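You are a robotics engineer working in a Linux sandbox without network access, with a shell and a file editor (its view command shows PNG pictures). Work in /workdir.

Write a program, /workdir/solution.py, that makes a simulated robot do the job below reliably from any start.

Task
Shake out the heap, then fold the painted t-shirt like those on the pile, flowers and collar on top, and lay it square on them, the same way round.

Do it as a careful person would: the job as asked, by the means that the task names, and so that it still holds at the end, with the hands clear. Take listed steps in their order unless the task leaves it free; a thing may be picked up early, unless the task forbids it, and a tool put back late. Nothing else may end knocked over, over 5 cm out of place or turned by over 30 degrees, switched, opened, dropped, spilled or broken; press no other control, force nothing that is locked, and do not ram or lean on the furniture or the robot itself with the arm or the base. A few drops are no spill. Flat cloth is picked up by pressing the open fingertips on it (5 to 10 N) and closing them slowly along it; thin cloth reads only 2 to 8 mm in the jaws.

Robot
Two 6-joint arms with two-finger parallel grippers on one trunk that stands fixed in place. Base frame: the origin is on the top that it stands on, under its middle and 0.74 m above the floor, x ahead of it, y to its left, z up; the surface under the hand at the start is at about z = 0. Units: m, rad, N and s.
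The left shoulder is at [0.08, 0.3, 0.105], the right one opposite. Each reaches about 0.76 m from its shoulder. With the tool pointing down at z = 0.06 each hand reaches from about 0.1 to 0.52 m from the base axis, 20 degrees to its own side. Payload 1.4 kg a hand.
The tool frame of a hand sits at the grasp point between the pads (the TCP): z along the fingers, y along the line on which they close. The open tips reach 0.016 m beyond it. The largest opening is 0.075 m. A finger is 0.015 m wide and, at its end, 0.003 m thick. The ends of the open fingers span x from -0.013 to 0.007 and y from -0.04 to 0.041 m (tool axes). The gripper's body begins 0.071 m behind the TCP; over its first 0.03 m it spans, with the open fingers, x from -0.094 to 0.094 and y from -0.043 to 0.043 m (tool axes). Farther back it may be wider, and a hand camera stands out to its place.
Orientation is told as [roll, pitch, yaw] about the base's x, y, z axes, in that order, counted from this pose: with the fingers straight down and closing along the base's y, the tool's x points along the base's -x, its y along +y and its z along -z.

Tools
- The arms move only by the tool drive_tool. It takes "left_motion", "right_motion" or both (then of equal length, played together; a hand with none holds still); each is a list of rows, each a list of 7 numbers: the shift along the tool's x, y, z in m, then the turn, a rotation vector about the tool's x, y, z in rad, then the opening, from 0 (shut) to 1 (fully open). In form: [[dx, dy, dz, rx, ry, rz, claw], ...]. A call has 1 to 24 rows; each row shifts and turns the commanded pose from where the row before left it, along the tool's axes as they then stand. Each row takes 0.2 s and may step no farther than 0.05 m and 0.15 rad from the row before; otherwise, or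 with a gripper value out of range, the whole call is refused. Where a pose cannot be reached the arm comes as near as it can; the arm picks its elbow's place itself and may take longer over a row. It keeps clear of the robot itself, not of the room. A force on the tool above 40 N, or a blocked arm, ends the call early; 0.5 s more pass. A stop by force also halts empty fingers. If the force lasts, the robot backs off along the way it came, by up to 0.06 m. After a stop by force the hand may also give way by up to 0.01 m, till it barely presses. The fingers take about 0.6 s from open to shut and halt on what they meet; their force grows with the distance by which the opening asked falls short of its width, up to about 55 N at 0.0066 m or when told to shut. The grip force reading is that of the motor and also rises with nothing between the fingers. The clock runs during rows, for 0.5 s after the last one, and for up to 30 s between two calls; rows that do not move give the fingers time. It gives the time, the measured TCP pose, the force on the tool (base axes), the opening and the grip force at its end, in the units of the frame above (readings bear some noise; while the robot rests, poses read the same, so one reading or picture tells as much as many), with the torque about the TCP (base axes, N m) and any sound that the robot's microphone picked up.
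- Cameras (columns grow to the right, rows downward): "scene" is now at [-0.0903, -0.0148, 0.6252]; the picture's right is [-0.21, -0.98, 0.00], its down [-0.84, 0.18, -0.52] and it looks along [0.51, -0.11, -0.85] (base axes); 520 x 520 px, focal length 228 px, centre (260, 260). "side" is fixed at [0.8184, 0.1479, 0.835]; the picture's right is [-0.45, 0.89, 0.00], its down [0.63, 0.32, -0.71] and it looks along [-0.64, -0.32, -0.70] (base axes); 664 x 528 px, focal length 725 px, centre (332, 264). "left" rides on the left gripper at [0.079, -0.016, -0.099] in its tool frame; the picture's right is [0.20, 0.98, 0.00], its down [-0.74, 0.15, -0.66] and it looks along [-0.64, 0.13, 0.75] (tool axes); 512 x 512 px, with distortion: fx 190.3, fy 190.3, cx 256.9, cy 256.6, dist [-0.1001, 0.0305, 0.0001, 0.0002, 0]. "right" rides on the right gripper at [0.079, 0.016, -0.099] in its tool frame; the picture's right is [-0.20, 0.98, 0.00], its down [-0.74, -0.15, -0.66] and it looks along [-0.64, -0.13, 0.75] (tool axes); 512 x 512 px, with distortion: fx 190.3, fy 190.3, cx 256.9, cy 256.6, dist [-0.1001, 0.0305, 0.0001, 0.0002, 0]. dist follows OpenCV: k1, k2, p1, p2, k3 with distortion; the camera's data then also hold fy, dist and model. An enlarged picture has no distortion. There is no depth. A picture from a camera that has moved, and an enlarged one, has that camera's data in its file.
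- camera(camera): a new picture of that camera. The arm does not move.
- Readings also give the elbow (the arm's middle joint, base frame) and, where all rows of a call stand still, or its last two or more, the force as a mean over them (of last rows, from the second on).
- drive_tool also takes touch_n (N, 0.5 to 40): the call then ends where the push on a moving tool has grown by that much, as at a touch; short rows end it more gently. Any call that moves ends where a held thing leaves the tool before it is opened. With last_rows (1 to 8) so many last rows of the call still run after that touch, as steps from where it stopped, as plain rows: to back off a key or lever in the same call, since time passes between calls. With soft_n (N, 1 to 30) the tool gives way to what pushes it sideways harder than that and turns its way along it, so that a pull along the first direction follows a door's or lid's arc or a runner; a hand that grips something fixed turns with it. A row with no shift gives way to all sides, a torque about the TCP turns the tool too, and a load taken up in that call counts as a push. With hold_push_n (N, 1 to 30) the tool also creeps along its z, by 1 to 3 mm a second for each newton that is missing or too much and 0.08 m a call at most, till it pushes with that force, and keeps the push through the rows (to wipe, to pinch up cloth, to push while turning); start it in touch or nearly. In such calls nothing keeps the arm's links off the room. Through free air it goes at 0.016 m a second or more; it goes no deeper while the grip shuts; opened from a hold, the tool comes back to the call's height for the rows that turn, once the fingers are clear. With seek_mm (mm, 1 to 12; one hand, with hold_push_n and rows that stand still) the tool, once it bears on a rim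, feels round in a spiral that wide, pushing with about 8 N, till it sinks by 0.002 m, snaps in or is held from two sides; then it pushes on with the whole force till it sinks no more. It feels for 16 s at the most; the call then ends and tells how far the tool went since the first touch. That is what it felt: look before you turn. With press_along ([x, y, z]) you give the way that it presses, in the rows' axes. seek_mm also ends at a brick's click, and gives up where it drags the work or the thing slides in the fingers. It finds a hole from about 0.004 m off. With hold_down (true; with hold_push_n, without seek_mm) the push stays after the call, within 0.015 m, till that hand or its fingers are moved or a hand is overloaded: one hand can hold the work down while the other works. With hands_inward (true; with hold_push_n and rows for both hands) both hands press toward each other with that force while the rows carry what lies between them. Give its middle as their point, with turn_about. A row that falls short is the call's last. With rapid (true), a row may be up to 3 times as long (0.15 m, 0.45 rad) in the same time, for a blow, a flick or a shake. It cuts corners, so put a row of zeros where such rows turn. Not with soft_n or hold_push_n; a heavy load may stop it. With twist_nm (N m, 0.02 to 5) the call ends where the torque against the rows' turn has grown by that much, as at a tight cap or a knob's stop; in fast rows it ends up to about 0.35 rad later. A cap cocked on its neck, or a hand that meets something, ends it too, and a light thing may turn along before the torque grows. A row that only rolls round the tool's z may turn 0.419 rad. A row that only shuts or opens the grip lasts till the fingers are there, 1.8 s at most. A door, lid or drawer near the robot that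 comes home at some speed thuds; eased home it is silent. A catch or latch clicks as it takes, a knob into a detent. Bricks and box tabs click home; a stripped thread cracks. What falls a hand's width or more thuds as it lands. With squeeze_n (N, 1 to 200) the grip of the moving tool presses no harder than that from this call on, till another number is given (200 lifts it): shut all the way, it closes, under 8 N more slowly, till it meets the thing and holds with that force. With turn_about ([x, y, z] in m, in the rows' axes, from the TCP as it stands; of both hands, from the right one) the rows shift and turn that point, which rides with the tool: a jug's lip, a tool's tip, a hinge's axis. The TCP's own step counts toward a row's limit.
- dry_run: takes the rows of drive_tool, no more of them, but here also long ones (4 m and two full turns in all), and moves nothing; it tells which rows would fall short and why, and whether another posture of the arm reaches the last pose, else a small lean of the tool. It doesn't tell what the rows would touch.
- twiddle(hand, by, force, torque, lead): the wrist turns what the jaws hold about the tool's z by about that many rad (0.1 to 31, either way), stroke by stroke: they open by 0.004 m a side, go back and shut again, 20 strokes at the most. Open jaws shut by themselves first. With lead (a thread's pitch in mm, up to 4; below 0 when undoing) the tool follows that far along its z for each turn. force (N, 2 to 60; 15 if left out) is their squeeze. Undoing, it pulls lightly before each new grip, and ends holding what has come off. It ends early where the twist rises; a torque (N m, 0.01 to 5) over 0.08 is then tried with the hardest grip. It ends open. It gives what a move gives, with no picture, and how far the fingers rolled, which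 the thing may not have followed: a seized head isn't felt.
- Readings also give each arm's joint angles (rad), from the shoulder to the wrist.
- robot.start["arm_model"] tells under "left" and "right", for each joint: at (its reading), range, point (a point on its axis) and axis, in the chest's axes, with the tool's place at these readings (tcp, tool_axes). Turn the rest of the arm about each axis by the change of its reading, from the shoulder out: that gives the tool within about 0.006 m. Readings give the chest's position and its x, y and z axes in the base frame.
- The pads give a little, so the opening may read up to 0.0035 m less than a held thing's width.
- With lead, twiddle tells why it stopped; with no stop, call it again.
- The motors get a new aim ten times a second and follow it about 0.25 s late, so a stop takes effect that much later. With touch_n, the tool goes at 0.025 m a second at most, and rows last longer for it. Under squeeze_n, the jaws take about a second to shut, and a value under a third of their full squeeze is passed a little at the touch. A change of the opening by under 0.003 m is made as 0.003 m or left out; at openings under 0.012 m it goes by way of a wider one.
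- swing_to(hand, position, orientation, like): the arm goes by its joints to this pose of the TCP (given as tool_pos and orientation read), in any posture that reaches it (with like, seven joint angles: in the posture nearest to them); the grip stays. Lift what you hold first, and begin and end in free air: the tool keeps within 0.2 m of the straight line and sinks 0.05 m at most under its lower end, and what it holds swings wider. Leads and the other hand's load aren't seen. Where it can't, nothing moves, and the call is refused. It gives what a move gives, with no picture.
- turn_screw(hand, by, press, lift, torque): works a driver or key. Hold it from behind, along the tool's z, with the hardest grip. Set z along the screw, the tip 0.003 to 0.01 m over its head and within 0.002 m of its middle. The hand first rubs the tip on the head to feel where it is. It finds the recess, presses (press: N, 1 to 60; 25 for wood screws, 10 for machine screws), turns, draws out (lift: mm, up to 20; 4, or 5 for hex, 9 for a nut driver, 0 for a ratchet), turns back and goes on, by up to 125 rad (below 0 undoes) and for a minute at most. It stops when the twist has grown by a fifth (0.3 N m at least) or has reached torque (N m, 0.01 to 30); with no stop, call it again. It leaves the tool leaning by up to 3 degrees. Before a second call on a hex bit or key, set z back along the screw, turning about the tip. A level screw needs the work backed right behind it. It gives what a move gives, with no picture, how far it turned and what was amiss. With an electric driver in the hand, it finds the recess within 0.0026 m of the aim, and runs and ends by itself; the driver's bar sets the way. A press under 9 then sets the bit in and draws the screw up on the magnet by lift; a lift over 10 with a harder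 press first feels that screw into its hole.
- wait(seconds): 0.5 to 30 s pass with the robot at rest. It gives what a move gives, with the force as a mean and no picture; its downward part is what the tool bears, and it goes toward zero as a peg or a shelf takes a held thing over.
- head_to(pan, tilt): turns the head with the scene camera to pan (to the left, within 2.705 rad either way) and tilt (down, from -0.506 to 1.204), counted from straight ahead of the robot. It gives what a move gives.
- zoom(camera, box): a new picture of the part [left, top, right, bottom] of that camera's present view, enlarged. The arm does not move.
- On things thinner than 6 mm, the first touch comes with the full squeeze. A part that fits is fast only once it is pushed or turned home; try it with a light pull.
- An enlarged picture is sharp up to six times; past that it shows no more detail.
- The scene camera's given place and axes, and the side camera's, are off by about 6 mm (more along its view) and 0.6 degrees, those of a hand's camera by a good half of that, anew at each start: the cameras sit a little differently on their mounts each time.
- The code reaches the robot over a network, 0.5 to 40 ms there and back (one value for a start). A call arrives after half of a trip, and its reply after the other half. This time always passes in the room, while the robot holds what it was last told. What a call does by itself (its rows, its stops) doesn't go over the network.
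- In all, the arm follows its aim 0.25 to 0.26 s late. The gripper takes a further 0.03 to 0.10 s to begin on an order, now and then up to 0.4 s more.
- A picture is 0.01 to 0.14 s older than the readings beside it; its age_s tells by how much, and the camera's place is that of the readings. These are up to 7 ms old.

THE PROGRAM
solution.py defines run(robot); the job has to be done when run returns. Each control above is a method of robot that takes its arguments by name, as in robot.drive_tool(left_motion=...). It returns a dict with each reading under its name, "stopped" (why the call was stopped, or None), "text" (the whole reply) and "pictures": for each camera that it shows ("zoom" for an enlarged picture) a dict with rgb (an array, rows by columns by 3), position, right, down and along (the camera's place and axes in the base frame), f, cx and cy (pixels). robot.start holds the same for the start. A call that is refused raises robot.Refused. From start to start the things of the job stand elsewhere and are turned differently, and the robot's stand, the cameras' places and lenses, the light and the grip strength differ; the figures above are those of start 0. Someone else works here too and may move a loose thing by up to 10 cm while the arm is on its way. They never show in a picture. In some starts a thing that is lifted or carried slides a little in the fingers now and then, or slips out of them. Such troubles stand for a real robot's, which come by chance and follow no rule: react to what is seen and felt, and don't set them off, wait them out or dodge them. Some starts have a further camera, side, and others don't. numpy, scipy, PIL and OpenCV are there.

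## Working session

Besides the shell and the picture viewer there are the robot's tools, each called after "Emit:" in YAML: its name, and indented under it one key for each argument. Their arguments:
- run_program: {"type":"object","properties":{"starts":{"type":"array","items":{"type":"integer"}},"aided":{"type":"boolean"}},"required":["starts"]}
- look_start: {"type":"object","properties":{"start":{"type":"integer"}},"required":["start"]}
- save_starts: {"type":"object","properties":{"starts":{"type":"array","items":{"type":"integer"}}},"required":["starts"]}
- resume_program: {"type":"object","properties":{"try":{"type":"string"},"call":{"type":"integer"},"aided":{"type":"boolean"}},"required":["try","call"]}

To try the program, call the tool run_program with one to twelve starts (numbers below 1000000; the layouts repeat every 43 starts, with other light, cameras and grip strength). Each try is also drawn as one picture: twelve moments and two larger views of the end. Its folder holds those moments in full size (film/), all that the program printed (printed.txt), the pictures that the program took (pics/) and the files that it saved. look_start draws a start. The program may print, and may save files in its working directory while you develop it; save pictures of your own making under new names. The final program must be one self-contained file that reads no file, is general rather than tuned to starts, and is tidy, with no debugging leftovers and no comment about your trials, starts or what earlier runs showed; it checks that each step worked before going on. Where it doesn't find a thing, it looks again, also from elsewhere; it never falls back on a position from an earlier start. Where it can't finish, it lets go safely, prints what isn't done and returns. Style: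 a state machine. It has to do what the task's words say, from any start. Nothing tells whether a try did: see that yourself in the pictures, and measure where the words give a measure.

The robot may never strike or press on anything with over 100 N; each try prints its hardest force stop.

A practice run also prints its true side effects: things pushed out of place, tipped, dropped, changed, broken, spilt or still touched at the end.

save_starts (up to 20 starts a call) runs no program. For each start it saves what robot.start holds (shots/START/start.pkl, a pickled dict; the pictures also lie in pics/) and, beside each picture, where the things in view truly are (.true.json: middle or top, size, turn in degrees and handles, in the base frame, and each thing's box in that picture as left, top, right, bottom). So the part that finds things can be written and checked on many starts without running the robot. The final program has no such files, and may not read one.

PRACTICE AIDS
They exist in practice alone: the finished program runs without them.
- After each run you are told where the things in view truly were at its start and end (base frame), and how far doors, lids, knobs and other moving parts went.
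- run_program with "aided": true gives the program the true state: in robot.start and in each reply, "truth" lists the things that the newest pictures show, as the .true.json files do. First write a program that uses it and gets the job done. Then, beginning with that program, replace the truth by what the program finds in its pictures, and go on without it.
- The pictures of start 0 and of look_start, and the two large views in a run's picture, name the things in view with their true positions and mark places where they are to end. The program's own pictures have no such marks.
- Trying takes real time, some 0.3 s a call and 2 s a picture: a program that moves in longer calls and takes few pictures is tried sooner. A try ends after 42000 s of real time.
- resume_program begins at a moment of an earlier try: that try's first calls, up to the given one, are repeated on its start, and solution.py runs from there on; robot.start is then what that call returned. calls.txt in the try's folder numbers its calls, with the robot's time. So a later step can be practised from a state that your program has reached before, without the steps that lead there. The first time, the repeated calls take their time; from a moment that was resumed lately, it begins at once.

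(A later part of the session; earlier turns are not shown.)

```bash
cd /workdir/dev && ls -la && wc -l p1.py p2.py p3.py p4.py p5.py && cat mk.sh && cat r.py && cat e3.py && cat e5.py
```

```text
total 19352
drwxr-xr-x 2 agent agent    4096 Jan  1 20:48 .
drwxr-xr-x 9 agent agent    4096 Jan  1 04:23 ..
-rw-r--r-- 1 agent agent     562 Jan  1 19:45 a.txt
-rw-r--r-- 1 agent agent     561 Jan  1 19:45 b.txt
-rw-r--r-- 1 agent agent    4417 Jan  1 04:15 bot.py
-rw-r--r-- 1 agent agent     495 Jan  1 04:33 e1.py
-rw-r--r-- 1 agent agent    1931 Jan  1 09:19 e2.py
-rw-r--r-- 1 agent agent    5734 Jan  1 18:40 e3.py
-rw-r--r-- 1 agent agent    1663 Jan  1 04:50 e4.py
-rw-r--r-- 1 agent agent      69 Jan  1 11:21 e5.py
-rw-r--r-- 1 agent agent    1965 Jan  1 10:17 e6.py
-rw-r--r-- 1 agent agent    2181 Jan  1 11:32 fake.py
-rwxr-xr-x 1 agent agent     263 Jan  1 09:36 fk.sh
-rw-r--r-- 1 agent agent     746 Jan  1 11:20 fr.py
-rw-r--r-- 1 agent agent    1685 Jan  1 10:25 hook.py
-rw-r--r-- 1 agent agent    2102 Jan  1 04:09 kin.py
-rwxr-xr-x 1 agent agent     573 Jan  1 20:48 last2.sh
-rwxr-xr-x 1 agent agent     137 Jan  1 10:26 lg.sh
-rw-r--r-- 1 agent agent     693 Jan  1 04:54 lib.py
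-rw-r--r-- 1 agent agent    2004 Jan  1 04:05 lib0.py
-rw-r--r-- 1 agent agent  801944 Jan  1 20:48 m.png
-rw-r--r-- 1 agent agent 2871572 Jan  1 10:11 m1.png
-rw-r--r-- 1 agent agent 2419158 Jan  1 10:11 m2.png
-rwxr-xr-x 1 agent agent     125 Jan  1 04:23 mk.sh
-rw-r--r-- 1 agent agent     716 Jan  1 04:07 mont.py
-rw-r--r-- 1 agent agent   14574 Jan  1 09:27 old_p3.txt
-rw-r--r-- 1 agent agent   20669 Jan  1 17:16 old_p3b.txt
-rw-r--r-- 1 agent agent    9529 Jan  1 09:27 old_p4.txt
-rw-r--r-- 1 agent agent   15219 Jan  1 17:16 old_p4b.txt
-rw-r--r-- 1 agent agent   17299 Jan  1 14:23 old_p5_A.txt
-rw-r--r-- 1 agent agent   15676 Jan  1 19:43 old_p5_A2.txt
-rw-r--r-- 1 agent agent   17349 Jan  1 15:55 old_p5_C.txt
-rw-r--r-- 1 agent agent   16030 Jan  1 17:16 old_p5b.txt
-rw-r--r-- 1 agent agent    1625 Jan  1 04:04 ortho.py
-rw-r--r-- 1 agent agent 3047468 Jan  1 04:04 osheet0.png
-rw-r--r-- 1 agent agent 2987149 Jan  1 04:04 osheet1.png
-rw-r--r-- 1 agent agent  197729 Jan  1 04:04 osheet2.png
-rw-r--r-- 1 agent agent   11550 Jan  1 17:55 p1.py
-rw-r--r-- 1 agent agent   17824 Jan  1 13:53 p2.py
-rw-r--r-- 1 agent agent   21080 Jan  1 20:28 p3.py
-rw-r--r-- 1 agent agent   15819 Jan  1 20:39 p4.py
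-rw-r--r-- 1 agent agent   16144 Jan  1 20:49 p5.py
-rw-r--r-- 1 agent agent    1499 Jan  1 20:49 r.py
-rw-r--r-- 1 agent agent     873 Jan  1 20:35 rect.py
-rw-r--r-- 1 agent agent     933 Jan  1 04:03 sheet.py
-rw-r--r-- 1 agent agent 2589699 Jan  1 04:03 sheet0.png
-rw-r--r-- 1 agent agent 2441265 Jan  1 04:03 sheet1.png
-rw-r--r-- 1 agent agent 1925897 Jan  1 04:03 sheet2.png
-rw-r--r-- 1 agent agent     297 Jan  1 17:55 sub.py
-rw-r--r-- 1 agent agent     744 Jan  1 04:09 t1.py
-rw-r--r-- 1 agent agent     625 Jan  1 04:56 t10.py
-rw-r--r-- 1 agent agent     450 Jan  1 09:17 t11.py
-rw-r--r-- 1 agent agent     940 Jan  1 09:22 t12.py
-rw-r--r-- 1 agent agent    1644 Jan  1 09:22 t13.py
-rw-r--r-- 1 agent agent    1685 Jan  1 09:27 t14.py
-rw-r--r-- 1 agent agent     958 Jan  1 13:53 t15.py
-rw-r--r-- 1 agent agent    2122 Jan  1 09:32 t16.py
-rw-r--r-- 1 agent agent     571 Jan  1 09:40 t17.py
-rw-r--r-- 1 agent agent     816 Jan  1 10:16 t18.py
-rw-r--r-- 1 agent agent    1497 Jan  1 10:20 t19.py
-rw-r--r-- 1 agent agent     709 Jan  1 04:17 t2.py
-rw-r--r-- 1 agent agent    1963 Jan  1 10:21 t20.py
-rw-r--r-- 1 agent agent    1342 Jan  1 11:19 t21.py
-rw-r--r-- 1 agent agent    1380 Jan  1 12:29 t22.py
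-rw-r--r-- 1 agent agent     710 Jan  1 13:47 t23.py
-rw-r--r-- 1 agent agent     700 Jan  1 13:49 t24.py
-rw-r--r-- 1 agent agent     773 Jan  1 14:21 t25.py
-rw-r--r-- 1 agent agent     674 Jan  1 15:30 t26.py
-rw-r--r-- 1 agent agent     614 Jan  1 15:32 t27.py
-rw-r--r-- 1 agent agent     514 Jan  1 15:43 t28.py
-rw-r--r-- 1 agent agent     841 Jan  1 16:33 t29.py
-rw-r--r-- 1 agent agent    1990 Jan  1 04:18 t3.py
-rw-r--r-- 1 agent agent    1225 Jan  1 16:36 t30.py
-rw-r--r-- 1 agent agent    1682 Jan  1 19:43 t31.py
-rw-r--r-- 1 agent agent     631 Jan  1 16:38 t32.py
-rw-r--r-- 1 agent agent    1013 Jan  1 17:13 t33.py
-rw-r--r-- 1 agent agent    1499 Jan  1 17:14 t34.py
-rw-r--r-- 1 agent agent    1081 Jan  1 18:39 t35.py
-rw-r--r-- 1 agent agent     790 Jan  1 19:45 t36.py
-rw-r--r-- 1 agent agent     534 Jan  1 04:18 t4.py
-rw-r--r-- 1 agent agent     477 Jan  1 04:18 t5.py
-rw-r--r-- 1 agent agent     738 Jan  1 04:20 t6.py
-rw-r--r-- 1 agent agent     799 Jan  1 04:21 t7.py
-rw-r--r-- 1 agent agent    2125 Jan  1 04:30 t8.py
-rw-r--r-- 1 agent agent    1094 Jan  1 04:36 t9.py
-rwxr-xr-x 1 agent agent     341 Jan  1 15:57 v.sh
-rw-r--r-- 1 agent agent     797 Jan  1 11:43 z.py
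  254 p1.py
  353 p2.py
  362 p3.py
  288 p4.py
  287 p5.py
 1544 total
#!/bin/bash
cd /workdir/dev; cat p[0-9].py hook.py "$@" > ../solution.py; python3 -m py_compile ../solution.py && echo built
CAMS=()
class T(Dev):
    def release(s,*h,**k):
        print('ATT',[attitude(x,*s.arms.aim(x)).round(1) for x in h]);s.near()
        super().release(*h,**k)
    def near(s):
        keep('near',s.eye.close_up([at(s.box.frame.origin,0.03)+[x,y,0] for x in(-.15,.15) for y in(-.15,.15)])['rgb'])
    def stack(self):
        box=self.box;frame=box.frame
        if box.length<0.113: return None
        spots=[(self.within(frame([side*box.width, box.length, 0]),0.005,0.016), spun(np.array([side, 1]), frame.angle)) for side in(-1,1)]
        back=4*box.length-0.41-0.02
        def course(grips):
            ways={}
            for hand,grip in grips.items():
                x,y=spun(grip.point[:2]-frame.origin,-frame.angle);x+=np.sign(x)*0.008
                chest=y+box.length-back/2;fold=-box.length-back/2
                ways[hand]=frame([(x,y,0.025),(x,y-0.04,0.11),(x,fold+0.08,0.85*chest),(x,fold-0.01,0.85*chest),(x,fold+0.45*chest,0.7*chest),(x,fold+0.8*chest,0.35*chest),(x,y-back,0.035)])
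            print('WAYS',np.hstack(list(ways.values())))
            return ways,{hand:[grip.axes]*7 for hand,grip in grips.items()}
        grips,legs=self.best_course(self.grips(*self.either_way(*spots)),course)
        self.pinch(grips,0.035)
        self.arms.move(*legs[:-1]);self.arms.move_true(legs[-1:])
        self.release(*HANDS,stroke=0.005*self.collar)
        return self.judge
def run(robot):
    job=T.resumed(Spy(robot),'042_start21','k005_judge')
    drive(job,job.judge,3)
def _mark(im,g,lie):
    P=lambda c:np.round(g.cell(c)[...,::-1]).astype(np.int32)
    for p in P(lie.placed(lie.fit,lie.RIM)): cv2.circle(im,tuple(p.tolist()),1,(255,255,0),-1)
def _plain(o,skip): return {k:v for k,v in vars(o).items() if k not in skip}
class Dev(Job):
    def __init__(s,robot):
        s.robot=robot;super().__init__(robot);s.state='start'
    @classmethod
    def resumed(cls,robot,run,pkl):
        c=pickle.load(open(f'/workdir/runs/{run}/cal.pkl','rb'));d=pickle.load(open(f'/workdir/runs/{run}/{pkl}.pkl','rb'));pickle.dump(c,open('cal.pkl','wb'))
        def init(e,robot):
            e.robot=robot;e.error,e.table_blue,e.whole=c['err'],c['tb'],c['whole'];r=c['room'];e.room=Room(r['normals'],r['offsets'],r['walled'])
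        Eye.__init__=init
        if 'arms' in d: robot.start=dict(d['arms']['reply'])
        s=cls(robot);robot.n=d['n'];s.arms.error=c['aerr'];s.pile=Pile.__new__(Pile);vars(s.pile).update(d['pile']);s.pile.eye=s.eye;s.room.pile=s.pile
        if 'arms' in d: vars(s.arms).update(d['arms']);vars(s).update(d['job'])
        else:
            for h in HANDS: s.arms.rests[h]=s.arms.pose(h);s.arms.jaw[h]=0.04
        return s
    def look(s):
        g=super().look();t=s.robot.shirt()
        im=g.view.rgb.copy();P=lambda c:tuple(s.grid.cell(c)[::-1].astype(int).tolist())
        for c,d,_ in g.corners: cv2.circle(im,P(c),7,(255,0,255),1)
        cv2.drawContours(im,cv2.findContours(s.pile.mask(s.grid).astype('u1'),0,1)[0],-1,(0,255,0),1)
        txt=''
        if s.state=='judge' and s.grid.area(g.mask)>0.05:
            lie=Lie(s.grid,g.mask,g.corners);_mark(im,s.grid,lie);txt=f'{lie.misfit*1000:.1f}'
        if t:
            for i,c in enumerate(t['own_corners']+[t['neck']]): cv2.circle(im,P(c),3,[(255,0,0),(255,0,0),(0,255,0),(0,255,0),(255,255,255)][i],-1)
            print('TRUTH',t['own_corners'],t['neck'],t['lies_open'],t['top_z'])
        print('LOOK',s.state,txt,'area',round(s.grid.area(g.mask),3),'pile',s.pile.middle,round(np.degrees(s.pile.angle)))
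        im=im[70:440,110:530].copy();cv2.putText(im,f's{START} {txt}',(290,16),0,0.55,(200,0,0),2)
        s.save(im,g.view.picture)
        return g
    def save(s,im,pic):
        keep(s.state,im,dict(pic=pic,truth=s.robot.truth,pile=_plain(s.pile,['eye']),n=s.robot.n,
            arms=dict(_plain(s.arms,['robot','room','reach']),reply={k:v for k,v in s.arms.reply.items() if k!='pictures'}),job={k:v for k,v in vars(s).items() if k in('collar','open_side','folds','rehangs','holding')}))
    def survey(s):
        out=super().survey();eye,arms=s.eye,s.arms
        pickle.dump(dict(err=eye.error,aerr=arms.error,tb=eye.table_blue,room=_plain(eye.room,['pile']),whole=eye.whole,pile=_plain(s.pile,['eye'])),open('cal.pkl','wb'))
        return out
    def site(s,*a):
        t=time.process_time();o=super().site(*a);print('SITE',list(a[0]),o[0].origin,np.degrees(o[0].angle).round(),round(o[1],2),'cpu',round(time.process_time()-t,2));return o
    def snap(s,name='hang'):
        keep(name,s.robot.camera(camera='scene')['pictures']['scene']['rgb'][:400,60:460])
    def shake(s,ways,*a):
        super().shake(ways,*a)
        if len(ways)==2 and SNAP: s.snap()
    def stretch(s):
        o=super().stretch();print('SPAN',round(o,3));return o
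    def judge(s):
        o=super().judge()
        if s.folds>=2: b=s.box;print('BOX',b.frame.origin,np.degrees(b.frame.angle).round(),np.round([2*b.width,2*b.length,b.fill],3))
        return o
    def hanging(s):
        p=np.mean([s.arms.pose(h)[0] for h in s.holding],0)
        keep('carry',s.eye.close_up([p+[x,y,z] for x in(-.15,.15) for y in(-.15,.15) for z in(0.03,-0.3)])['rgb'])
    def inspect(s):
        s.arms.park();pic=s.eye.view(s.pile.middle,0.22).picture;t=s.robot.shirt()
        if t:
            o=lambda c:np.r_[(np.array(c[:2])-s.pile.middle)@s.pile.axes,c[2]].round(3)
            print('FINAL',t,'\n  own',[o(c) for c in t['own_corners']+[t['neck']]])
        s.save(pic['rgb'],pic)
        return super().inspect()
    def pinch(s,grips,*a,**k):
        print('PINCH',{h:(p[:2],attitude(h,p,R).round(2)) for h,(p,R,_) in grips.items()});super().pinch(grips,*a,**k)
        if s.state in CAMS: s.cams()
    def cams(s):
        keep('cams',np.hstack([s.robot.camera(camera=h)['pictures'][h]['rgb'][100:400,160:360] for h in HANDS]))
    def release(s,*h,**k):
        if s.state in CAMS: s.cams()
        super().release(*h,**k)
_plan,_best,_play=Arms.plan,Arms.choose,Arms.play
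_faults=[]
def _logged(s,legs,*a):
    out=_plan(s,legs,*a);_faults.append((round(float(out[2]),3),{h:w[-1][0].round(2) for h,w in out[0].items()}))
    return out
def _moved(s,routes,**k):
    _faults.clear()
    try: return _best(s,routes,**k)
    finally:
        if _faults[-1][0]>0.004: print('  faults',[f for f,_ in _faults],_faults[0][1])
def _played(s,ways,*a):
    _play(s,ways,*a);print('  [lag',*[(1000*(s.aim(h)[0]-s.pose(h)[0])).round() for h in ways],'tip',*[s.pose(h)[0] for h in ways],0)
Arms.plan,Arms.choose,Arms.play=_logged,_moved,_played
SNAP=True;CAMS=()
def drive(job,state,steps,until=()):
    import traceback
    for _ in range(steps):
        if state is None or state.__name__ in until: break
        job.state=state.__name__;print('STATE',job.state,'call',job.robot.n,'t',job.robot.clock,'wall',round(time.time()-job.robot.t0))
        try: state=state()
        except Setback as e:
            print('SETBACK',e);job.failed.append(state);state=job.recover if job.failed.count(job.recover)<3 else None
        except Exception:
            print(traceback.format_exc());break
        if time.time()-job.robot.t0>WALL and job.state=='judge': break
WALL=6000
RUN=int((re.findall(r'(\d+)_start',os.getcwd()) or [0])[-1])
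def run(robot):
    job=Dev(Spy(robot))
    drive(job,job.survey,30)
```

```bash
cd /workdir/dev && cat p1.py
```

```text
"""Shake out a t-shirt, fold it like those on the pile and lay it on them."""
from collections import namedtuple
from contextlib import suppress

import cv2
import numpy as np
from scipy import ndimage
from scipy.optimize import least_squares
from scipy.spatial.distance import cdist
from scipy.spatial.transform import Rotation

HANDS = ("left", "right")
OTHER = {"left": "right", "right": "left"}
SIDE = {"left": 1.0, "right": -1.0}
UP = np.array([0.0, 0.0, 1.0])


class Setback(Exception):
    """A step did not work; the state machine looks again and decides anew."""


# ---------------------------------------------------------------- geometry

def unit(v):
    return np.asarray(v, float) / max(np.linalg.norm(v), 1e-9)


def norm(v):
    return np.linalg.norm(v, axis=-1)


def across(v):
    return np.stack([-v[..., 1], v[..., 0]], -1)


def heading(angle):
    return np.stack([np.cos(angle), np.sin(angle)], -1)


def bearing(v):
    return np.arctan2(v[..., 1], v[..., 0])


def spun(v, angle):
    return v * np.cos(angle)[..., None] + across(v) * np.sin(angle)[..., None]


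def wrap(angle):
    return (angle + np.pi) % (2 * np.pi) - np.pi


def at(xy, z):
    xy = np.asarray(xy, float)
    return np.stack(np.broadcast_arrays(xy[..., 0], xy[..., 1], z), -1)


def turn(axis, angle):
    """Rotation matrices about the x (0), y (1) or z (2) axis."""
    angle = np.asarray(angle, float)
    i, j = (axis + 1) % 3, (axis + 2) % 3
    m = np.zeros(angle.shape + (3, 3))
    m[..., axis, axis] = 1
    m[..., i, i] = m[..., j, j] = np.cos(angle)
    m[..., j, i] = np.sin(angle)
    m[..., i, j] = -np.sin(angle)
    return m


def rotvec(start, end):
    return Rotation.from_matrix(start.T @ end).as_rotvec()


# -------------------------------------------------------------- kinematics
# Poses are those of the point between the fingertips.

DOWN = np.diag([-1.0, 1.0, -1.0])
BASE = {"left": np.array([0.06, 0.3]), "right": np.array([0.06, -0.3])}
SHOULDER = (0.02, 0.105)
UPPER_ARM, FOREARM, FOREARM_BEND, WRIST = 0.264, 0.2522, 0.2402, 0.074
TIP = np.array([0.002, 0.0, 0.016])
WRIST_TO_TIP = np.array([0.044, 0.0, 0.1663]) + TIP
JOINT_LOW = np.array([-2.5, -1.536, 0.5, -1.536, -1.536, -2.059])
JOINT_HIGH = np.array([2.5, 2.059, 3.054, 1.536, 1.536, 2.059])
STIFFNESS = np.array([80.0, 80.0, 80.0, 10.0, 10.0, 10.0])
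OPENING = 0.075


def inverse(hand, point, axes):
    """Joint angles for one pose or a stack of them; a straight elbow if too far."""
    wrist = point - axes @ WRIST_TO_TIP
    dx, dy = wrist[..., 0] - BASE[hand][0], wrist[..., 1] - BASE[hand][1]
    swing = np.arctan2(dy, dx)
    m = turn(2, -swing) @ axes
    pitch = (np.arctan2(m[..., 0, 2], m[..., 2, 2]) + 1.2) % (2 * np.pi) - 1.2
    out = np.hypot(dx, dy) - SHOULDER[0] - WRIST * np.sin(pitch)
    up = wrist[..., 2] - SHOULDER[1] - WRIST * np.cos(pitch)
    bend = np.arccos(np.clip((out ** 2 + up ** 2 - UPPER_ARM ** 2 - FOREARM ** 2)
                             / (2 * UPPER_ARM * FOREARM), -1, 1))
    shoulder = np.arctan2(out, up) - np.arctan2(FOREARM * np.sin(bend), UPPER_ARM + FOREARM * np.cos(bend))
    elbow = bend + FOREARM_BEND
    return np.stack([swing, shoulder, elbow, pitch - shoulder - elbow,
                     -np.arcsin(np.clip(m[..., 1, 2], -1, 1)),
                     np.arctan2(m[..., 1, 0], m[..., 1, 1])], -1)


# Balls wrap each arm from foot to wrist and then the hand: motor, plate, camera stalk, camera, fingers and tips.
HAND = np.array([(-0.046, 0.0, -0.135, 0.036), *[(x, y, -0.092, 0.028) for x in (-0.075, -0.018) for y in (-0.025, 0.025)],
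                 (0.035, -0.011, -0.128, 0.016), (0.085, -0.017, -0.125, 0.019), (-0.017, 0.0, -0.056, 0.037), (0.0, 0.0, -0.006, 0.012)])
BALLS = np.r_[0.095, 0.046, 0.035, 0.065, 0.05, 0.05, 0.04, 0.05, 0.038, 0.04, HAND[:, 3]]
# The camera's pole and the plates that the arms stand on.
TRUNK = np.array([(0.0, 0.0, 0.02, 0.085), (-0.01, 0.0, 0.08, 0.065), (-0.025, 0.0, 0.16, 0.055), (-0.04, 0.0, 0.24, 0.04),
                  (-0.055, 0.0, 0.32, 0.035), (0.065, 0.225, 0.0, 0.07), (0.065, -0.225, 0.0, 0.07)])


def forward(hand, q):
    """Fingertip point, tool axes and the middles of the balls that wrap the arm from foot to tip."""
    swing = q[..., 0]

    def link(length, angle):
        return length * np.stack([np.sin(angle) * np.cos(swing), np.sin(angle) * np.sin(swing), np.cos(angle)], -1)

    fore = q[..., 1] + q[..., 2]
    pitch = fore + q[..., 3]
    axes = turn(2, swing) @ turn(1, pitch) @ turn(0, q[..., 4]) @ turn(2, q[..., 5])
    shoulder = at(BASE[hand], SHOULDER[1]) + link(SHOULDER[0], np.pi / 2 + 0 * swing)
    elbow = shoulder + link(UPPER_ARM, q[..., 1])
    hump = elbow + link(0.04, fore - np.pi / 2)
    end = elbow + link(FOREARM, fore - FOREARM_BEND)
    wrist = end + link(WRIST, pitch)
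    tip = wrist + axes @ WRIST_TO_TIP
    balls = [at(BASE[hand], 0.02) + 0 * tip, shoulder, (2 * shoulder + elbow) / 3, (shoulder + 2 * elbow) / 3,
             hump, (2 * hump + end) / 3, (hump + 2 * end) / 3, end, wrist, wrist + link(0.06, pitch - np.pi / 2)]
    return tip, axes, np.concatenate([np.stack(balls, -2), tip[..., None, :] + HAND[:, :3] * [1, SIDE[hand], 1] @ axes.swapaxes(-1, -2)], -2)


def gap(these, their_radii, those, radii):
    """The least gap between two sets of balls."""
    squares = (these ** 2).sum(-1)[..., None] + (those ** 2).sum(-1)[..., None, :] - 2 * these @ those.swapaxes(-1, -2)
    return (np.sqrt(np.abs(squares)) - (their_radii[:, None] + radii)).min((-1, -2))


def apart(left, right):
    """The least gap between the two arms in these poses."""
    balls = [forward(hand, inverse(hand, *pose))[2] for hand, pose in zip(HANDS, (left, right))]
    return gap(balls[0], BALLS, balls[1], BALLS)


def crowding(left, right):
    """Zero where the two arms keep well clear of each other, else a measure of how near they come."""
    return 1.5 * (0.026 - apart(left, right)).clip(0)


class Room:
    """The table top as four edges, and the walls that stand along some of them."""
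    SHELF_DEPTH, SHELF_HEIGHT = 0.115, 0.435

    def __init__(self, normals, offsets, walled):
        self.normals, self.offsets, self.walled = normals, offsets, walled
        self.hemmed_in = {hand: self.from_walls(BASE[hand]) < 0.25 for hand in HANDS}
        self.pile = None

    def from_walls(self, xy):
        return (self.offsets - xy @ self.normals.T)[..., self.walled].min(-1, initial=1.0)

    def inside(self, xy):
        """How far points lie inside the table's edges."""
        return (self.offsets - np.asarray(xy)[..., :2] @ self.normals.T).min(-1)

    def clearance(self, balls):
        """The least gap between the arm and a wall, or a shelf that the wall may carry."""
        apart = self.offsets[self.walled] - balls[..., 4:, :2] @ self.normals[self.walled].T
        beside, below = apart - self.SHELF_DEPTH, self.SHELF_HEIGHT - balls[..., 4:, 2:]
        shelf = np.where((beside > 0) & (below > 0), np.hypot(beside, below), np.maximum(beside, below))
        return (np.minimum(apart - 0.02, shelf) - BALLS[4:, None]).min((-1, -2), initial=1.0)

    def fault(self, hand, point, axes):
        """Zero where the arm can take a pose in safety, else a measure of what is amiss."""
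        q = inverse(hand, point, axes)
        tip, _, balls = forward(hand, q)
        limits = np.maximum(JOINT_LOW + 0.05 - q, q - JOINT_HIGH + 0.05).clip(0).sum(-1)
        limits += self.hemmed_in[hand] * (-q[..., 1]).clip(0)
        low = (BALLS[4:-1] - 0.005 + np.minimum(point[..., 2:], 0) - balls[..., 4:-1, 2]).clip(0).max(-1)
        if self.pile:
            low += (BALLS[7:-2] - self.pile.clearance(balls[..., 7:-2, :])).clip(0).max(-1)
        own = np.minimum(gap(balls[..., 7:, :], BALLS[7:], balls[..., :4, :], BALLS[:4]) - 0.02,
                         gap(balls[..., 4:, :], BALLS[4:], TRUNK[:, :3], TRUNK[:, 3]) - 0.005)
        outward = point[..., :2] - BASE[hand]
        folded = (0.07 - ((balls[..., 8, :2] - BASE[hand]) * outward).sum(-1) / (norm(outward) + 1e-6)).clip(0)
        return (folded + 0.3 * limits + (norm(tip - point) - 1e-4).clip(0) + low
                + 2 * (0.02 - self.clearance(balls)).clip(0) + (-own).clip(0) + (0.13 - norm(outward)).clip(0))

    def lean(self, hand, point, angles):
        """The attitude leant in or out as little as lets the arm reach the point, and the fault left."""
        angles = np.clip(angles, [-1.2, -1.3, -1.9], [2.2, 1.3, 1.9])
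        if self.fault(hand, point, tool_axes(hand, point, angles)) == 0:
            return angles, 0.0
        options = np.tile(angles, (90, 1))
        options[:, 0] = np.linspace(-0.8, 2.0, 90)
        faults = self.fault(hand, point, tool_axes(hand, point, options))
        best = np.argmin(faults * 200 + np.abs(options[:, 0] - angles[0]))
        return options[best], faults[best]

    def lean_along(self, hand, points, angles):
        """The attitudes along a way, leant smoothly in or out where reach and walls demand it."""
        if self.fault(hand, points, tool_axes(hand, points, angles))[1:].max() < 1e-3:
            return angles
        leans = np.arange(-20, 21) * 0.04
        options = angles[:, None] + leans[:, None] * [1, 0, 0]
        costs = 200 * self.fault(hand, points[:, None], tool_axes(hand, points[:, None], options)) + np.abs(leans)
        costs[0, leans != 0] = np.inf
        costs[-1] *= 20
        change = np.abs(leans[:, None] - leans)
        change = np.where(change < 0.13, 10 * change ** 2, np.inf)
        for i in range(1, len(costs)):
            costs[i] += (costs[i - 1] + change).min(1)
        picks = [costs[-1].argmin()]
        for row in costs[-2::-1]:
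            picks.append((row + change[picks[-1]]).argmin())
        return options[np.arange(len(points)), picks[::-1]]


def tool_axes(hand, point, angles):
    """Tool axes from an attitude: outward tilt, sideways tilt and roll in the arm's own plane."""
    angles = np.asarray(angles, float)
    return (turn(2, bearing(np.asarray(point)[..., :2] - BASE[hand])) @ turn(1, np.pi - angles[..., 0])
            @ turn(0, angles[..., 1]) @ turn(2, angles[..., 2]))


def attitude(hand, point, axes):
    m = turn(2, -bearing(np.asarray(point)[..., :2] - BASE[hand])) @ axes
    return np.stack([np.arctan2(m[..., 0, 2], -m[..., 2, 2]), -np.arcsin(np.clip(m[..., 1, 2], -1, 1)),
                     np.arctan2(m[..., 1, 0], m[..., 1, 1])], -1)


class Reach:
    """A table of how hard it is for each hand to bring its fingertips to a point."""
    LOW, STEP, SHAPE = np.array([-0.06, -0.57, 0.0]), np.array([0.025, 0.025, 0.06]), (33, 47, 12)

    def __init__(self, room):
        points = self.LOW + self.STEP * np.moveaxis(np.indices(self.SHAPE), 0, -1)
        self.costs = {}
        for hand in HANDS:
            costs = np.full(self.SHAPE, 10.0)
            for tilt in np.arange(-0.64, 1.9, 0.08):
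                axes = tool_axes(hand, points, [tilt, 0, 0])
                awkward = 1.5 * (abs(tilt) - 0.3 - 4 * points[..., 2]).clip(0)
                hopeful = (costs > awkward) & (inverse(hand, points, axes)[..., 3] < JOINT_HIGH[3])
                faults = room.fault(hand, points[hopeful], axes[hopeful])
                costs[hopeful] = np.minimum(costs[hopeful], awkward[hopeful] + 100 * faults)
            self.costs[hand] = costs

    def cost(self, hand, points):
        cells = np.moveaxis((points - self.LOW) / self.STEP, -1, 0)
        return ndimage.map_coordinates(self.costs[hand], cells.reshape(3, -1), order=1, cval=10).reshape(cells.shape[1:])
```

```bash
cd /workdir/dev && cat p2.py
```

```text
# ------------------------------------------------------------------ vision

class Grid:
    """A view from straight above: rows run against x, columns against y."""

    def __init__(self, x_range, y_range, step):
        self.step = step
        self.corner = np.array([x_range[1], y_range[1]])
        rows, cols = np.mgrid[:round((x_range[1] - x_range[0]) / step), :round((y_range[1] - y_range[0]) / step)]
        self.xy = self.corner - step * np.stack([rows, cols], -1)
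        self.shape = rows.shape

    def cell(self, xy):
        return (self.corner - np.asarray(xy)[..., :2]) / self.step

    def sample(self, image, xy):
        cell = np.moveaxis(self.cell(xy), -1, 0)
        flat = ndimage.map_coordinates(image.astype(np.float32, copy=False), cell.reshape(2, -1), order=1, mode="nearest")
        return flat.reshape(cell.shape[1:])

    def fill(self, polygon):
        mask = np.zeros(self.shape, np.uint8)
        cv2.fillPoly(mask, [np.round(self.cell(polygon)[:, ::-1] * 16).astype(np.int32)], 1, shift=4)
        return mask > 0

    def depth(self, mask):
        """Signed distance to the mask's rim, positive inside."""
        inner, outer = (cv2.distanceTransform(m.astype(np.uint8), cv2.DIST_L2, 5) for m in (mask, ~mask))
        return np.where(mask, inner - 0.5, 0.5 - outer).clip(-1e3, 1e3) * np.float32(self.step)

    def outline(self, mask):
        """The largest outer contour, counterclockwise from above."""
        contours = cv2.findContours(mask.astype(np.uint8), cv2.RETR_EXTERNAL, cv2.CHAIN_APPROX_NONE)[0]
        return self.corner - self.step * max(contours, key=cv2.contourArea)[:, 0, ::-1]

    def area(self, mask):
        return mask.sum() * self.step ** 2


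def project(picture, points, error=np.zeros(6)):
    """Pixels of points; error is the turn and shift of the camera on its mount."""
    d = (points - picture["position"] - error[3:]) @ Rotation.from_rotvec(error[:3]).as_matrix()
    depth = np.maximum(d @ picture["along"], 1e-3)
    return np.stack([d @ picture["right"] / depth * picture["f"] + picture["cx"],
                     d @ picture["down"] / depth * picture["f"] + picture["cy"]], -1)


def top_view(picture, grid, z=0.0, error=np.zeros(6)):
    """The picture laid on a level plane, and where on that plane it shows anything."""
    pixels = project(picture, np.dstack([grid.xy, np.full(grid.shape, z)]), error).astype(np.float32)
    height, width = picture["rgb"].shape[:2]
    seen = ((pixels > 0) & (pixels < [width - 1, height - 1])).all(-1)
    return cv2.remap(picture["rgb"], pixels, None, cv2.INTER_LINEAR, borderMode=cv2.BORDER_REPLICATE), seen


def hues(rgb, blur=1.0):
    """Blueness and greenness, which shade does not change."""
    red, green, blue = np.moveaxis(np.log(cv2.GaussianBlur(rgb.astype(np.float32), (0, 0), blur) + 8), -1, 0)
    return blue - red, green - (blue + red) / 2


def blobs(mask, least):
    """The connected parts of at least so many cells, the largest first."""
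    count, labels, stats, _ = cv2.connectedComponentsWithStats(mask.astype(np.uint8))
    order = 1 + np.argsort(-stats[1:, cv2.CC_STAT_AREA])
    return [labels == i for i in order if stats[i, cv2.CC_STAT_AREA] >= least]


def morph(mask, operation, radius):
    kernel = cv2.getStructuringElement(cv2.MORPH_ELLIPSE, (2 * radius + 1, 2 * radius + 1))
    return cv2.morphologyEx(mask.astype(np.uint8), operation, kernel) > 0


def find_table(picture):
    """The room around the table, and the blueness of the table top in this light."""
    grid = Grid((-0.6, 1.2), (-1.0, 1.0), 0.006)
    rgb, seen = top_view(picture, grid)
    blue, green = hues(rgb, 1.5)
    x, y = np.moveaxis(grid.xy, -1, 0)
    near = seen & (np.abs(x - 0.08) < 0.1) & (np.abs(y) < 0.18) & (blue < np.median(blue[seen]) + 0.15)
    near &= rgb[..., 1] > 0.7 * np.median(rgb[..., 1][near])
    table_blue = np.median(blue[near])
    blue, green = blue - table_blue, green - np.median(green[near])
    lit = seen & (rgb[..., 1] > 0.6 * np.median(rgb[..., 1][near])) & (blue < 0.12)
    votes = np.where((blue > -0.09) & (green > -0.028), 1.0, -1.0)[lit][::3]
    points = grid.xy[lit][::3]

    def rectangle(angle):
        normals = np.array([heading(angle + k * np.pi / 2) for k in range(4)])
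        spans, offsets, steps = points @ normals.T, np.full(4, 0.3), np.arange(0, 1.2, 0.005)
        for k in list(range(4)) * 2:
            within = (np.delete(spans - offsets, k, 1) < 0).all(1)
            gain = np.cumsum(np.histogram(spans[within, k], steps, weights=votes[within])[0])
            offsets[k] = steps[1 + np.argmax(gain)]
        return votes[(spans < offsets).all(1)].sum(), angle, normals, offsets

    rough = max(map(rectangle, np.radians(np.arange(0, 90, 5))), key=lambda r: r[0])[1]
    normals, offsets = max(map(rectangle, rough + np.radians(np.arange(-3, 3.1, 0.5))), key=lambda r: r[0])[2:]
    beyond = grid.xy @ normals.T - offsets
    walled = np.zeros(4, bool)
    for k in range(4):
        strip = (beyond[..., k] > 0.02) & (beyond[..., k] < 0.1) & (np.delete(beyond, k, -1) < 0).all(-1)
        floor = (blue[strip & seen] < -0.1).sum()
        shown = (strip & seen).sum()
        walled[k] = floor <= 0.15 * shown and (shown > 0.1 * strip.sum() or normals[k, 0] > -0.3)
    return Room(normals, offsets, walled), table_blue


def find_fingertip(picture, tip, pointing):
    """The pixel where the shut fingers end, as a sharp dark wedge near the given point; None if unclear."""
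    expected = project(picture, tip)
    way = unit(expected - project(picture, tip - 0.05 * pointing))
    millimetre = np.array([way, across(way)]) * 0.001 * picture["f"] / norm(tip - picture["position"])
    pixels = expected + np.moveaxis(np.mgrid[-50:50:0.5, -50:50:0.5], 0, -1) @ millimetre
    light = np.log(cv2.GaussianBlur(picture["rgb"].max(2).astype(np.float32), (0, 0), 1.5) + 8)
    light = cv2.remap(light, pixels.astype(np.float32), None, cv2.INTER_LINEAR, borderMode=cv2.BORDER_REPLICATE)

    def beside(ahead, aside):
        return light[44 + 2 * ahead:156 + 2 * ahead, 44 + 2 * aside:156 + 2 * aside]

    inside = np.max([beside(-1, 0), beside(-3, -1), beside(-3, 1), beside(-6, 0), beside(-12, 0), beside(-20, 0)], 0)
    ahead = np.min([beside(2, 0), beside(2, -4), beside(2, 4), beside(6, 0)], 0)
    flanks = np.min([beside(-2, -10), beside(-2, 10), beside(-7, -14), beside(-7, 14)], 0)
    contrast = np.minimum(ahead, flanks + 0.1) - inside
    if contrast.max() < 0.22:
        return None
    row, col = 44 + np.array(np.unravel_index(contrast.argmax(), contrast.shape))
    slope = np.gradient(light[row - 8:row - 3].mean(0))
    edges = col - 24 + np.argmin(slope[col - 24:col]), col + np.argmax(slope[col:col + 24])
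    return pixels[row, sum(edges) // 2] if 8 < edges[1] - edges[0] < 30 else None


class Eye:
    """The scene camera, which looks at the table through enlarged pictures."""
    GRID = Grid((-0.16, 0.86), (-0.62, 0.62), 0.002)

    def __init__(self, robot):
        self.robot = robot
        self.error = np.zeros(6)
        self.face(0.0, 0.98)
        self.room, self.table_blue = find_table(self.whole)

    def face(self, pan, tilt):
        self.robot.head_to(pan=pan, tilt=tilt)
        self.whole = self.robot.camera(camera="scene")["pictures"]["scene"]

    def close_up(self, points):
        """An enlarged picture that holds all the points."""
        pixels = project(self.whole, np.asarray(points), self.error)
        size = np.array(self.whole["rgb"].shape[1::-1])
        half = np.minimum(np.ptp(pixels, axis=0).max() / 2 + 2, size / 2)
        middle = np.clip((pixels.min(0) + pixels.max(0)) / 2, half, size - half)
        box = [float(v) for v in (*(middle - half), *(middle + half))]
        return self.robot.zoom(camera="scene", box=box)["pictures"]["zoom"]

    def uncovered(self, points, balls, radii):
        """By what angle points stand clear of the balls in the picture."""
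        rays, rims = points - self.whole["position"], balls - self.whole["position"]
        cosines = (rays / norm(rays)[..., None]) @ (rims / norm(rims)[:, None]).T
        return (np.arccos(cosines.clip(-1, 1)) - radii / norm(rims)).min(-1)

    def view(self, middle=(0.33, 0.0), radius=0.5):
        ring = [at(np.asarray(middle) + radius * heading(a), 0) for a in np.arange(12) * np.pi / 6]
        return View(self, self.close_up(ring))

    def sees_flowers(self, points):
        """Whether there is yellow paint about the points."""
        picture = self.close_up(points)
        columns, rows = project(picture, points, self.error).T
        blue, green = (ndimage.map_coordinates(hue, [rows, columns], order=1) for hue in hues(picture["rgb"]))
        blue -= self.table_blue
        return np.mean((blue < -0.25) & (green > 0.08)) > 0.01 and np.mean(blue > 0.47) > 0.5

    def onto_table(self, points):
        """Where raised points seem to lie on the table."""
        camera = self.whole["position"] + self.error[3:]
        return (camera + (points - camera) * camera[2] / (camera[2] - points[..., 2:]))[..., :2]

    def at_height(self, xy, z):
        """Where things at a height are that seem to lie on the table at xy."""
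        camera = self.whole["position"] + self.error[3:]
        return camera[:2] + (xy - camera[:2]) * (1 - z / camera[2])


class View:
    """One picture laid on the table, split into cloth and painted flowers."""

    def __init__(self, eye, picture):
        self.grid, self.picture = eye.GRID, picture
        self.rgb, self.seen = top_view(picture, self.grid, 0.0, eye.error)
        blue, green = hues(self.rgb, 0.7)
        blue -= eye.table_blue
        cloth = morph(self.seen & (blue > 0.47), cv2.MORPH_OPEN, 1)
        self.yellow = self.seen & (blue < -0.25) & (green > 0.08) & morph(cloth, cv2.MORPH_DILATE, 6)
        self.cloth = ndimage.binary_fill_holes(morph(cloth | self.yellow, cv2.MORPH_CLOSE, 2))


class Pile:
    """The folded shirts: a box whose own y axis points to the collar."""
    HEIGHT = 0.042

    def __init__(self, eye, view):
        self.eye = eye
        fits = []
        for part in blobs(view.cloth, 5000):
            flowers = eye.at_height(view.grid.xy[part & view.yellow], self.HEIGHT)
            if len(flowers) > 100:
                fits.append((*self.fit(view.grid, part), flowers))
        if not fits or min(fit[0] for fit in fits) > 0.007:
            raise Setback("the pile is not to be seen")
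        _, (x, y, angle, width, length), flowers = min(fits, key=lambda fit: fit[0])
        if width > length:
            angle, width, length = angle + np.pi / 2, length, width
        self.middle, self.size = np.array([x, y]), np.array([width, length]) + 0.012
        self.angle = angle + np.pi * ((flowers.mean(0) - self.middle) @ across(heading(angle)) > 0)
        self.flowers = (flowers[::len(flowers) // 80] - self.middle) @ self.axes

    @property
    def axes(self):
        return turn(2, self.angle)[:2, :2]

    def shadow(self, x, y, angle, width, length, heights=(0.022, 0.032)):
        """Where the box's eight corners seem to lie on the table."""
        corners = np.array([[1, 1], [-1, 1], [-1, -1], [1, -1]]) * [width / 2, length / 2] @ turn(2, angle)[:2, :2].T + [x, y]
        return np.vstack([self.eye.onto_table(at(corners, z)) for z in heights])

    def fit(self, grid, part):
        rim = grid.outline(part)[::3]
        (x, y), (width, length), degrees = cv2.minAreaRect(self.eye.at_height(rim, self.HEIGHT / 2).astype(np.float32))

        def misfit(box):
            ways = np.array([heading(box[2] + k * np.pi / 2) for k in range(4)])
            return (rim @ ways.T - (self.shadow(*box) @ ways.T).max(0)).max(1)

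        box = least_squares(misfit, [x, y, np.radians(degrees), width, length], loss="cauchy", f_scale=0.002, max_nfev=25).x
        return np.abs(misfit(box)).mean(), box

    def follow(self, view):
        """Find the pile again by its flowers, in case it has been moved; gives the share of them that shows."""
        yellow = cv2.GaussianBlur(view.yellow.astype(np.float32), (0, 0), 1.0)

        def shown(poses):
            flowers = poses[:, None, :2] + spun(self.flowers, poses[:, 2:])
            return view.grid.sample(yellow, self.eye.onto_table(at(flowers, self.HEIGHT))).mean(1)

        pose = np.r_[self.middle, self.angle]
        searches = [np.mgrid[-0.009:0.01:0.0015, -0.009:0.01:0.0015, -0.1:0.11:0.025]]
        if shown(pose[None])[0] < 0.55:
            searches.insert(0, np.mgrid[-0.128:0.13:0.008, -0.128:0.13:0.008, -0.6:0.61:0.15])
        for steps in searches:
            poses = pose + steps.reshape(3, -1).T
            shares = shown(poses)
            pose = poses[shares.argmax()]
        if shares.max() > 0.6:
            self.middle, self.angle = pose[:2], pose[2]
        return shares.max()

    def mask(self, grid):
        points = self.shadow(*self.middle, self.angle, *(self.size + 0.014), (0.0, 0.036))
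        return grid.fill(cv2.convexHull(points.astype(np.float32))[:, 0])

    def distance(self, xy):
        """How far points lie from the pile; below zero on it."""
        return (np.abs((np.asarray(xy)[..., :2] - self.middle) @ self.axes) - self.size / 2).max(-1)

    def clearance(self, points):
        """How far points are from the pile with one more shirt on it."""
        return np.hypot(self.distance(points).clip(0), (points[..., 2] - self.HEIGHT - 0.025).clip(0))


class Lie:
    """How the shirt lies: its flat pattern, placed on the table and folded over along one line at most.

    The pattern's x runs across the shirt and its y from the hem up to the collar.
    """
    SPOTS = {"nape": (0.0, -0.015), "neck": (0.054, 0.0), "shoulder": (0.145, -0.032), "cuff": (0.25, -0.1),
             "undercuff": (0.2, -0.185), "armpit": (0.16, -0.165), "hem": (0.16, -0.43)}
    INWARD = {"shoulder": (-0.44, -0.9), "cuff": (-0.96, -0.27), "hem": (-0.71, 0.71)}
    OUTLINE = np.array([*SPOTS.values(), *[(-x, y) for x, y in SPOTS.values()][:0:-1]])
    GRID = Grid((-0.5, 0.5), (-0.7, 0.3), 0.004)
    DEPTH = GRID.depth(GRID.fill(OUTLINE)) - 0.002
    RIM = GRID.outline(DEPTH > 0)[::6]

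    def __init__(self, grid, mask, corners):
        rim = grid.outline(mask)
        self.rim = rim[np.linspace(0, len(rim) - 1, 90).astype(int)]
        self.grid, self.depth = grid, grid.depth(mask)
        hull = cv2.approxPolyDP(cv2.convexHull(rim.astype(np.float32)), 0.008, True)[:, 0]
        edges = np.roll(hull, -1, 0) - hull
        lines = [(bearing(-across(e)), (rim @ unit(-across(e))).max() - 0.004) for e in edges[np.argsort(-norm(edges))[:4]]]
        guesses = []
        for point, inward, _ in corners[:6]:
            for i in (3, 4, 6, -3, -4, -6):
                before, tip, after = self.OUTLINE[[i - 1, i, i + 1]]
                angle = bearing(inward) - bearing(unit(before - tip) + unit(after - tip))
                guesses += [(*(point - spun(tip, angle)), angle, *line) for line in [(0.0, 2.0), *lines]]
        fits = np.array(guesses or [(*rim[0], 0.0, 0.0, 2.0)])
        for count in (len(fits), len(fits), 60, 60, 20, 20, 20, 8, 8, 8, 8, 8):
            gaps = self.gaps(fits[:count, None] + 0.003 * np.eye(6, 5, -1))
            slopes = (gaps[:, 1:] - gaps[:, :1]) / 0.003
            weighted = slopes / (1 + (gaps[:, :1] / (0.03 if count > 20 else 0.008)) ** 2)
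            fits = fits[:count] - np.linalg.solve(weighted @ slopes.swapaxes(1, 2) + np.diag([0.3, 0.3, 0.02, 0.02, 0.3]),
                                                  weighted @ gaps[:, 0, :, None])[..., 0]
            misfits = np.abs(self.gaps(fits)).clip(0, 0.04).mean(-1)
            fits = fits[np.argsort(misfits)]
        self.fit, self.misfit = fits[0], misfits.min()

    @staticmethod
    def beyond(fit, xy):
        """How far points of the table lie beyond the fold, and their mirror images."""
        normal = heading(fit[..., 3:4])
        over = (xy * normal).sum(-1) - fit[..., 4:5]
        return over, xy - 2 * over[..., None] * normal

    @classmethod
    def placed(cls, fit, points):
        """Where points of the pattern lie on the table."""
        xy = spun(points, fit[..., 2:3]) + fit[..., None, :2]
        over, mirrored = cls.beyond(fit, xy)
        return np.where(over[..., None] > 0, mirrored, xy)

    @classmethod
    def within(cls, fit, xy):
        """How deep points of the table lie in the unfolded pattern."""
        return cls.GRID.sample(cls.DEPTH, spun(xy - fit[..., None, :2], -fit[..., 2:3]))

    def gaps(self, fit):
        """How far the seen outline is from the model's, and the model's rim outside the seen cloth."""
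        over, mirrored = self.beyond(fit, self.rim)
        inside = np.minimum(np.maximum(self.within(fit, self.rim), self.within(fit, mirrored)), -over)
        return np.concatenate([inside, self.grid.sample(self.depth, self.placed(fit, self.RIM)).clip(None, 0)], -1)

    def unfolded(self, point):
        return spun(point, self.fit[2]) + self.fit[:2]

    def turned_over(self, point):
        return self.beyond(self.fit, self.unfolded(point)[None])[0][0] > 0

    def lies_free(self, point):
        """Whether a point of the pattern has no other layer over or under it."""
        over, mirrored = self.beyond(self.fit, self.unfolded(point)[None])
        return abs(over[0]) < 0.05 or self.within(self.fit, mirrored)[0] < -0.012

    def side_fold(self):
        """The side (1 or -1) that is folded over about as far as on the pile, or None."""
        normal = heading(self.fit[3] - self.fit[2])
        offset = self.fit[4] - heading(self.fit[3]) @ self.fit[:2]
        if abs(normal[0]) < 0.9:
            return None
        places = (offset - normal[1] * np.array([0.0, -0.43])) / normal[0]
        return np.sign(places[0]) if np.abs(np.abs(places) - 0.092).max() < 0.03 else None
```

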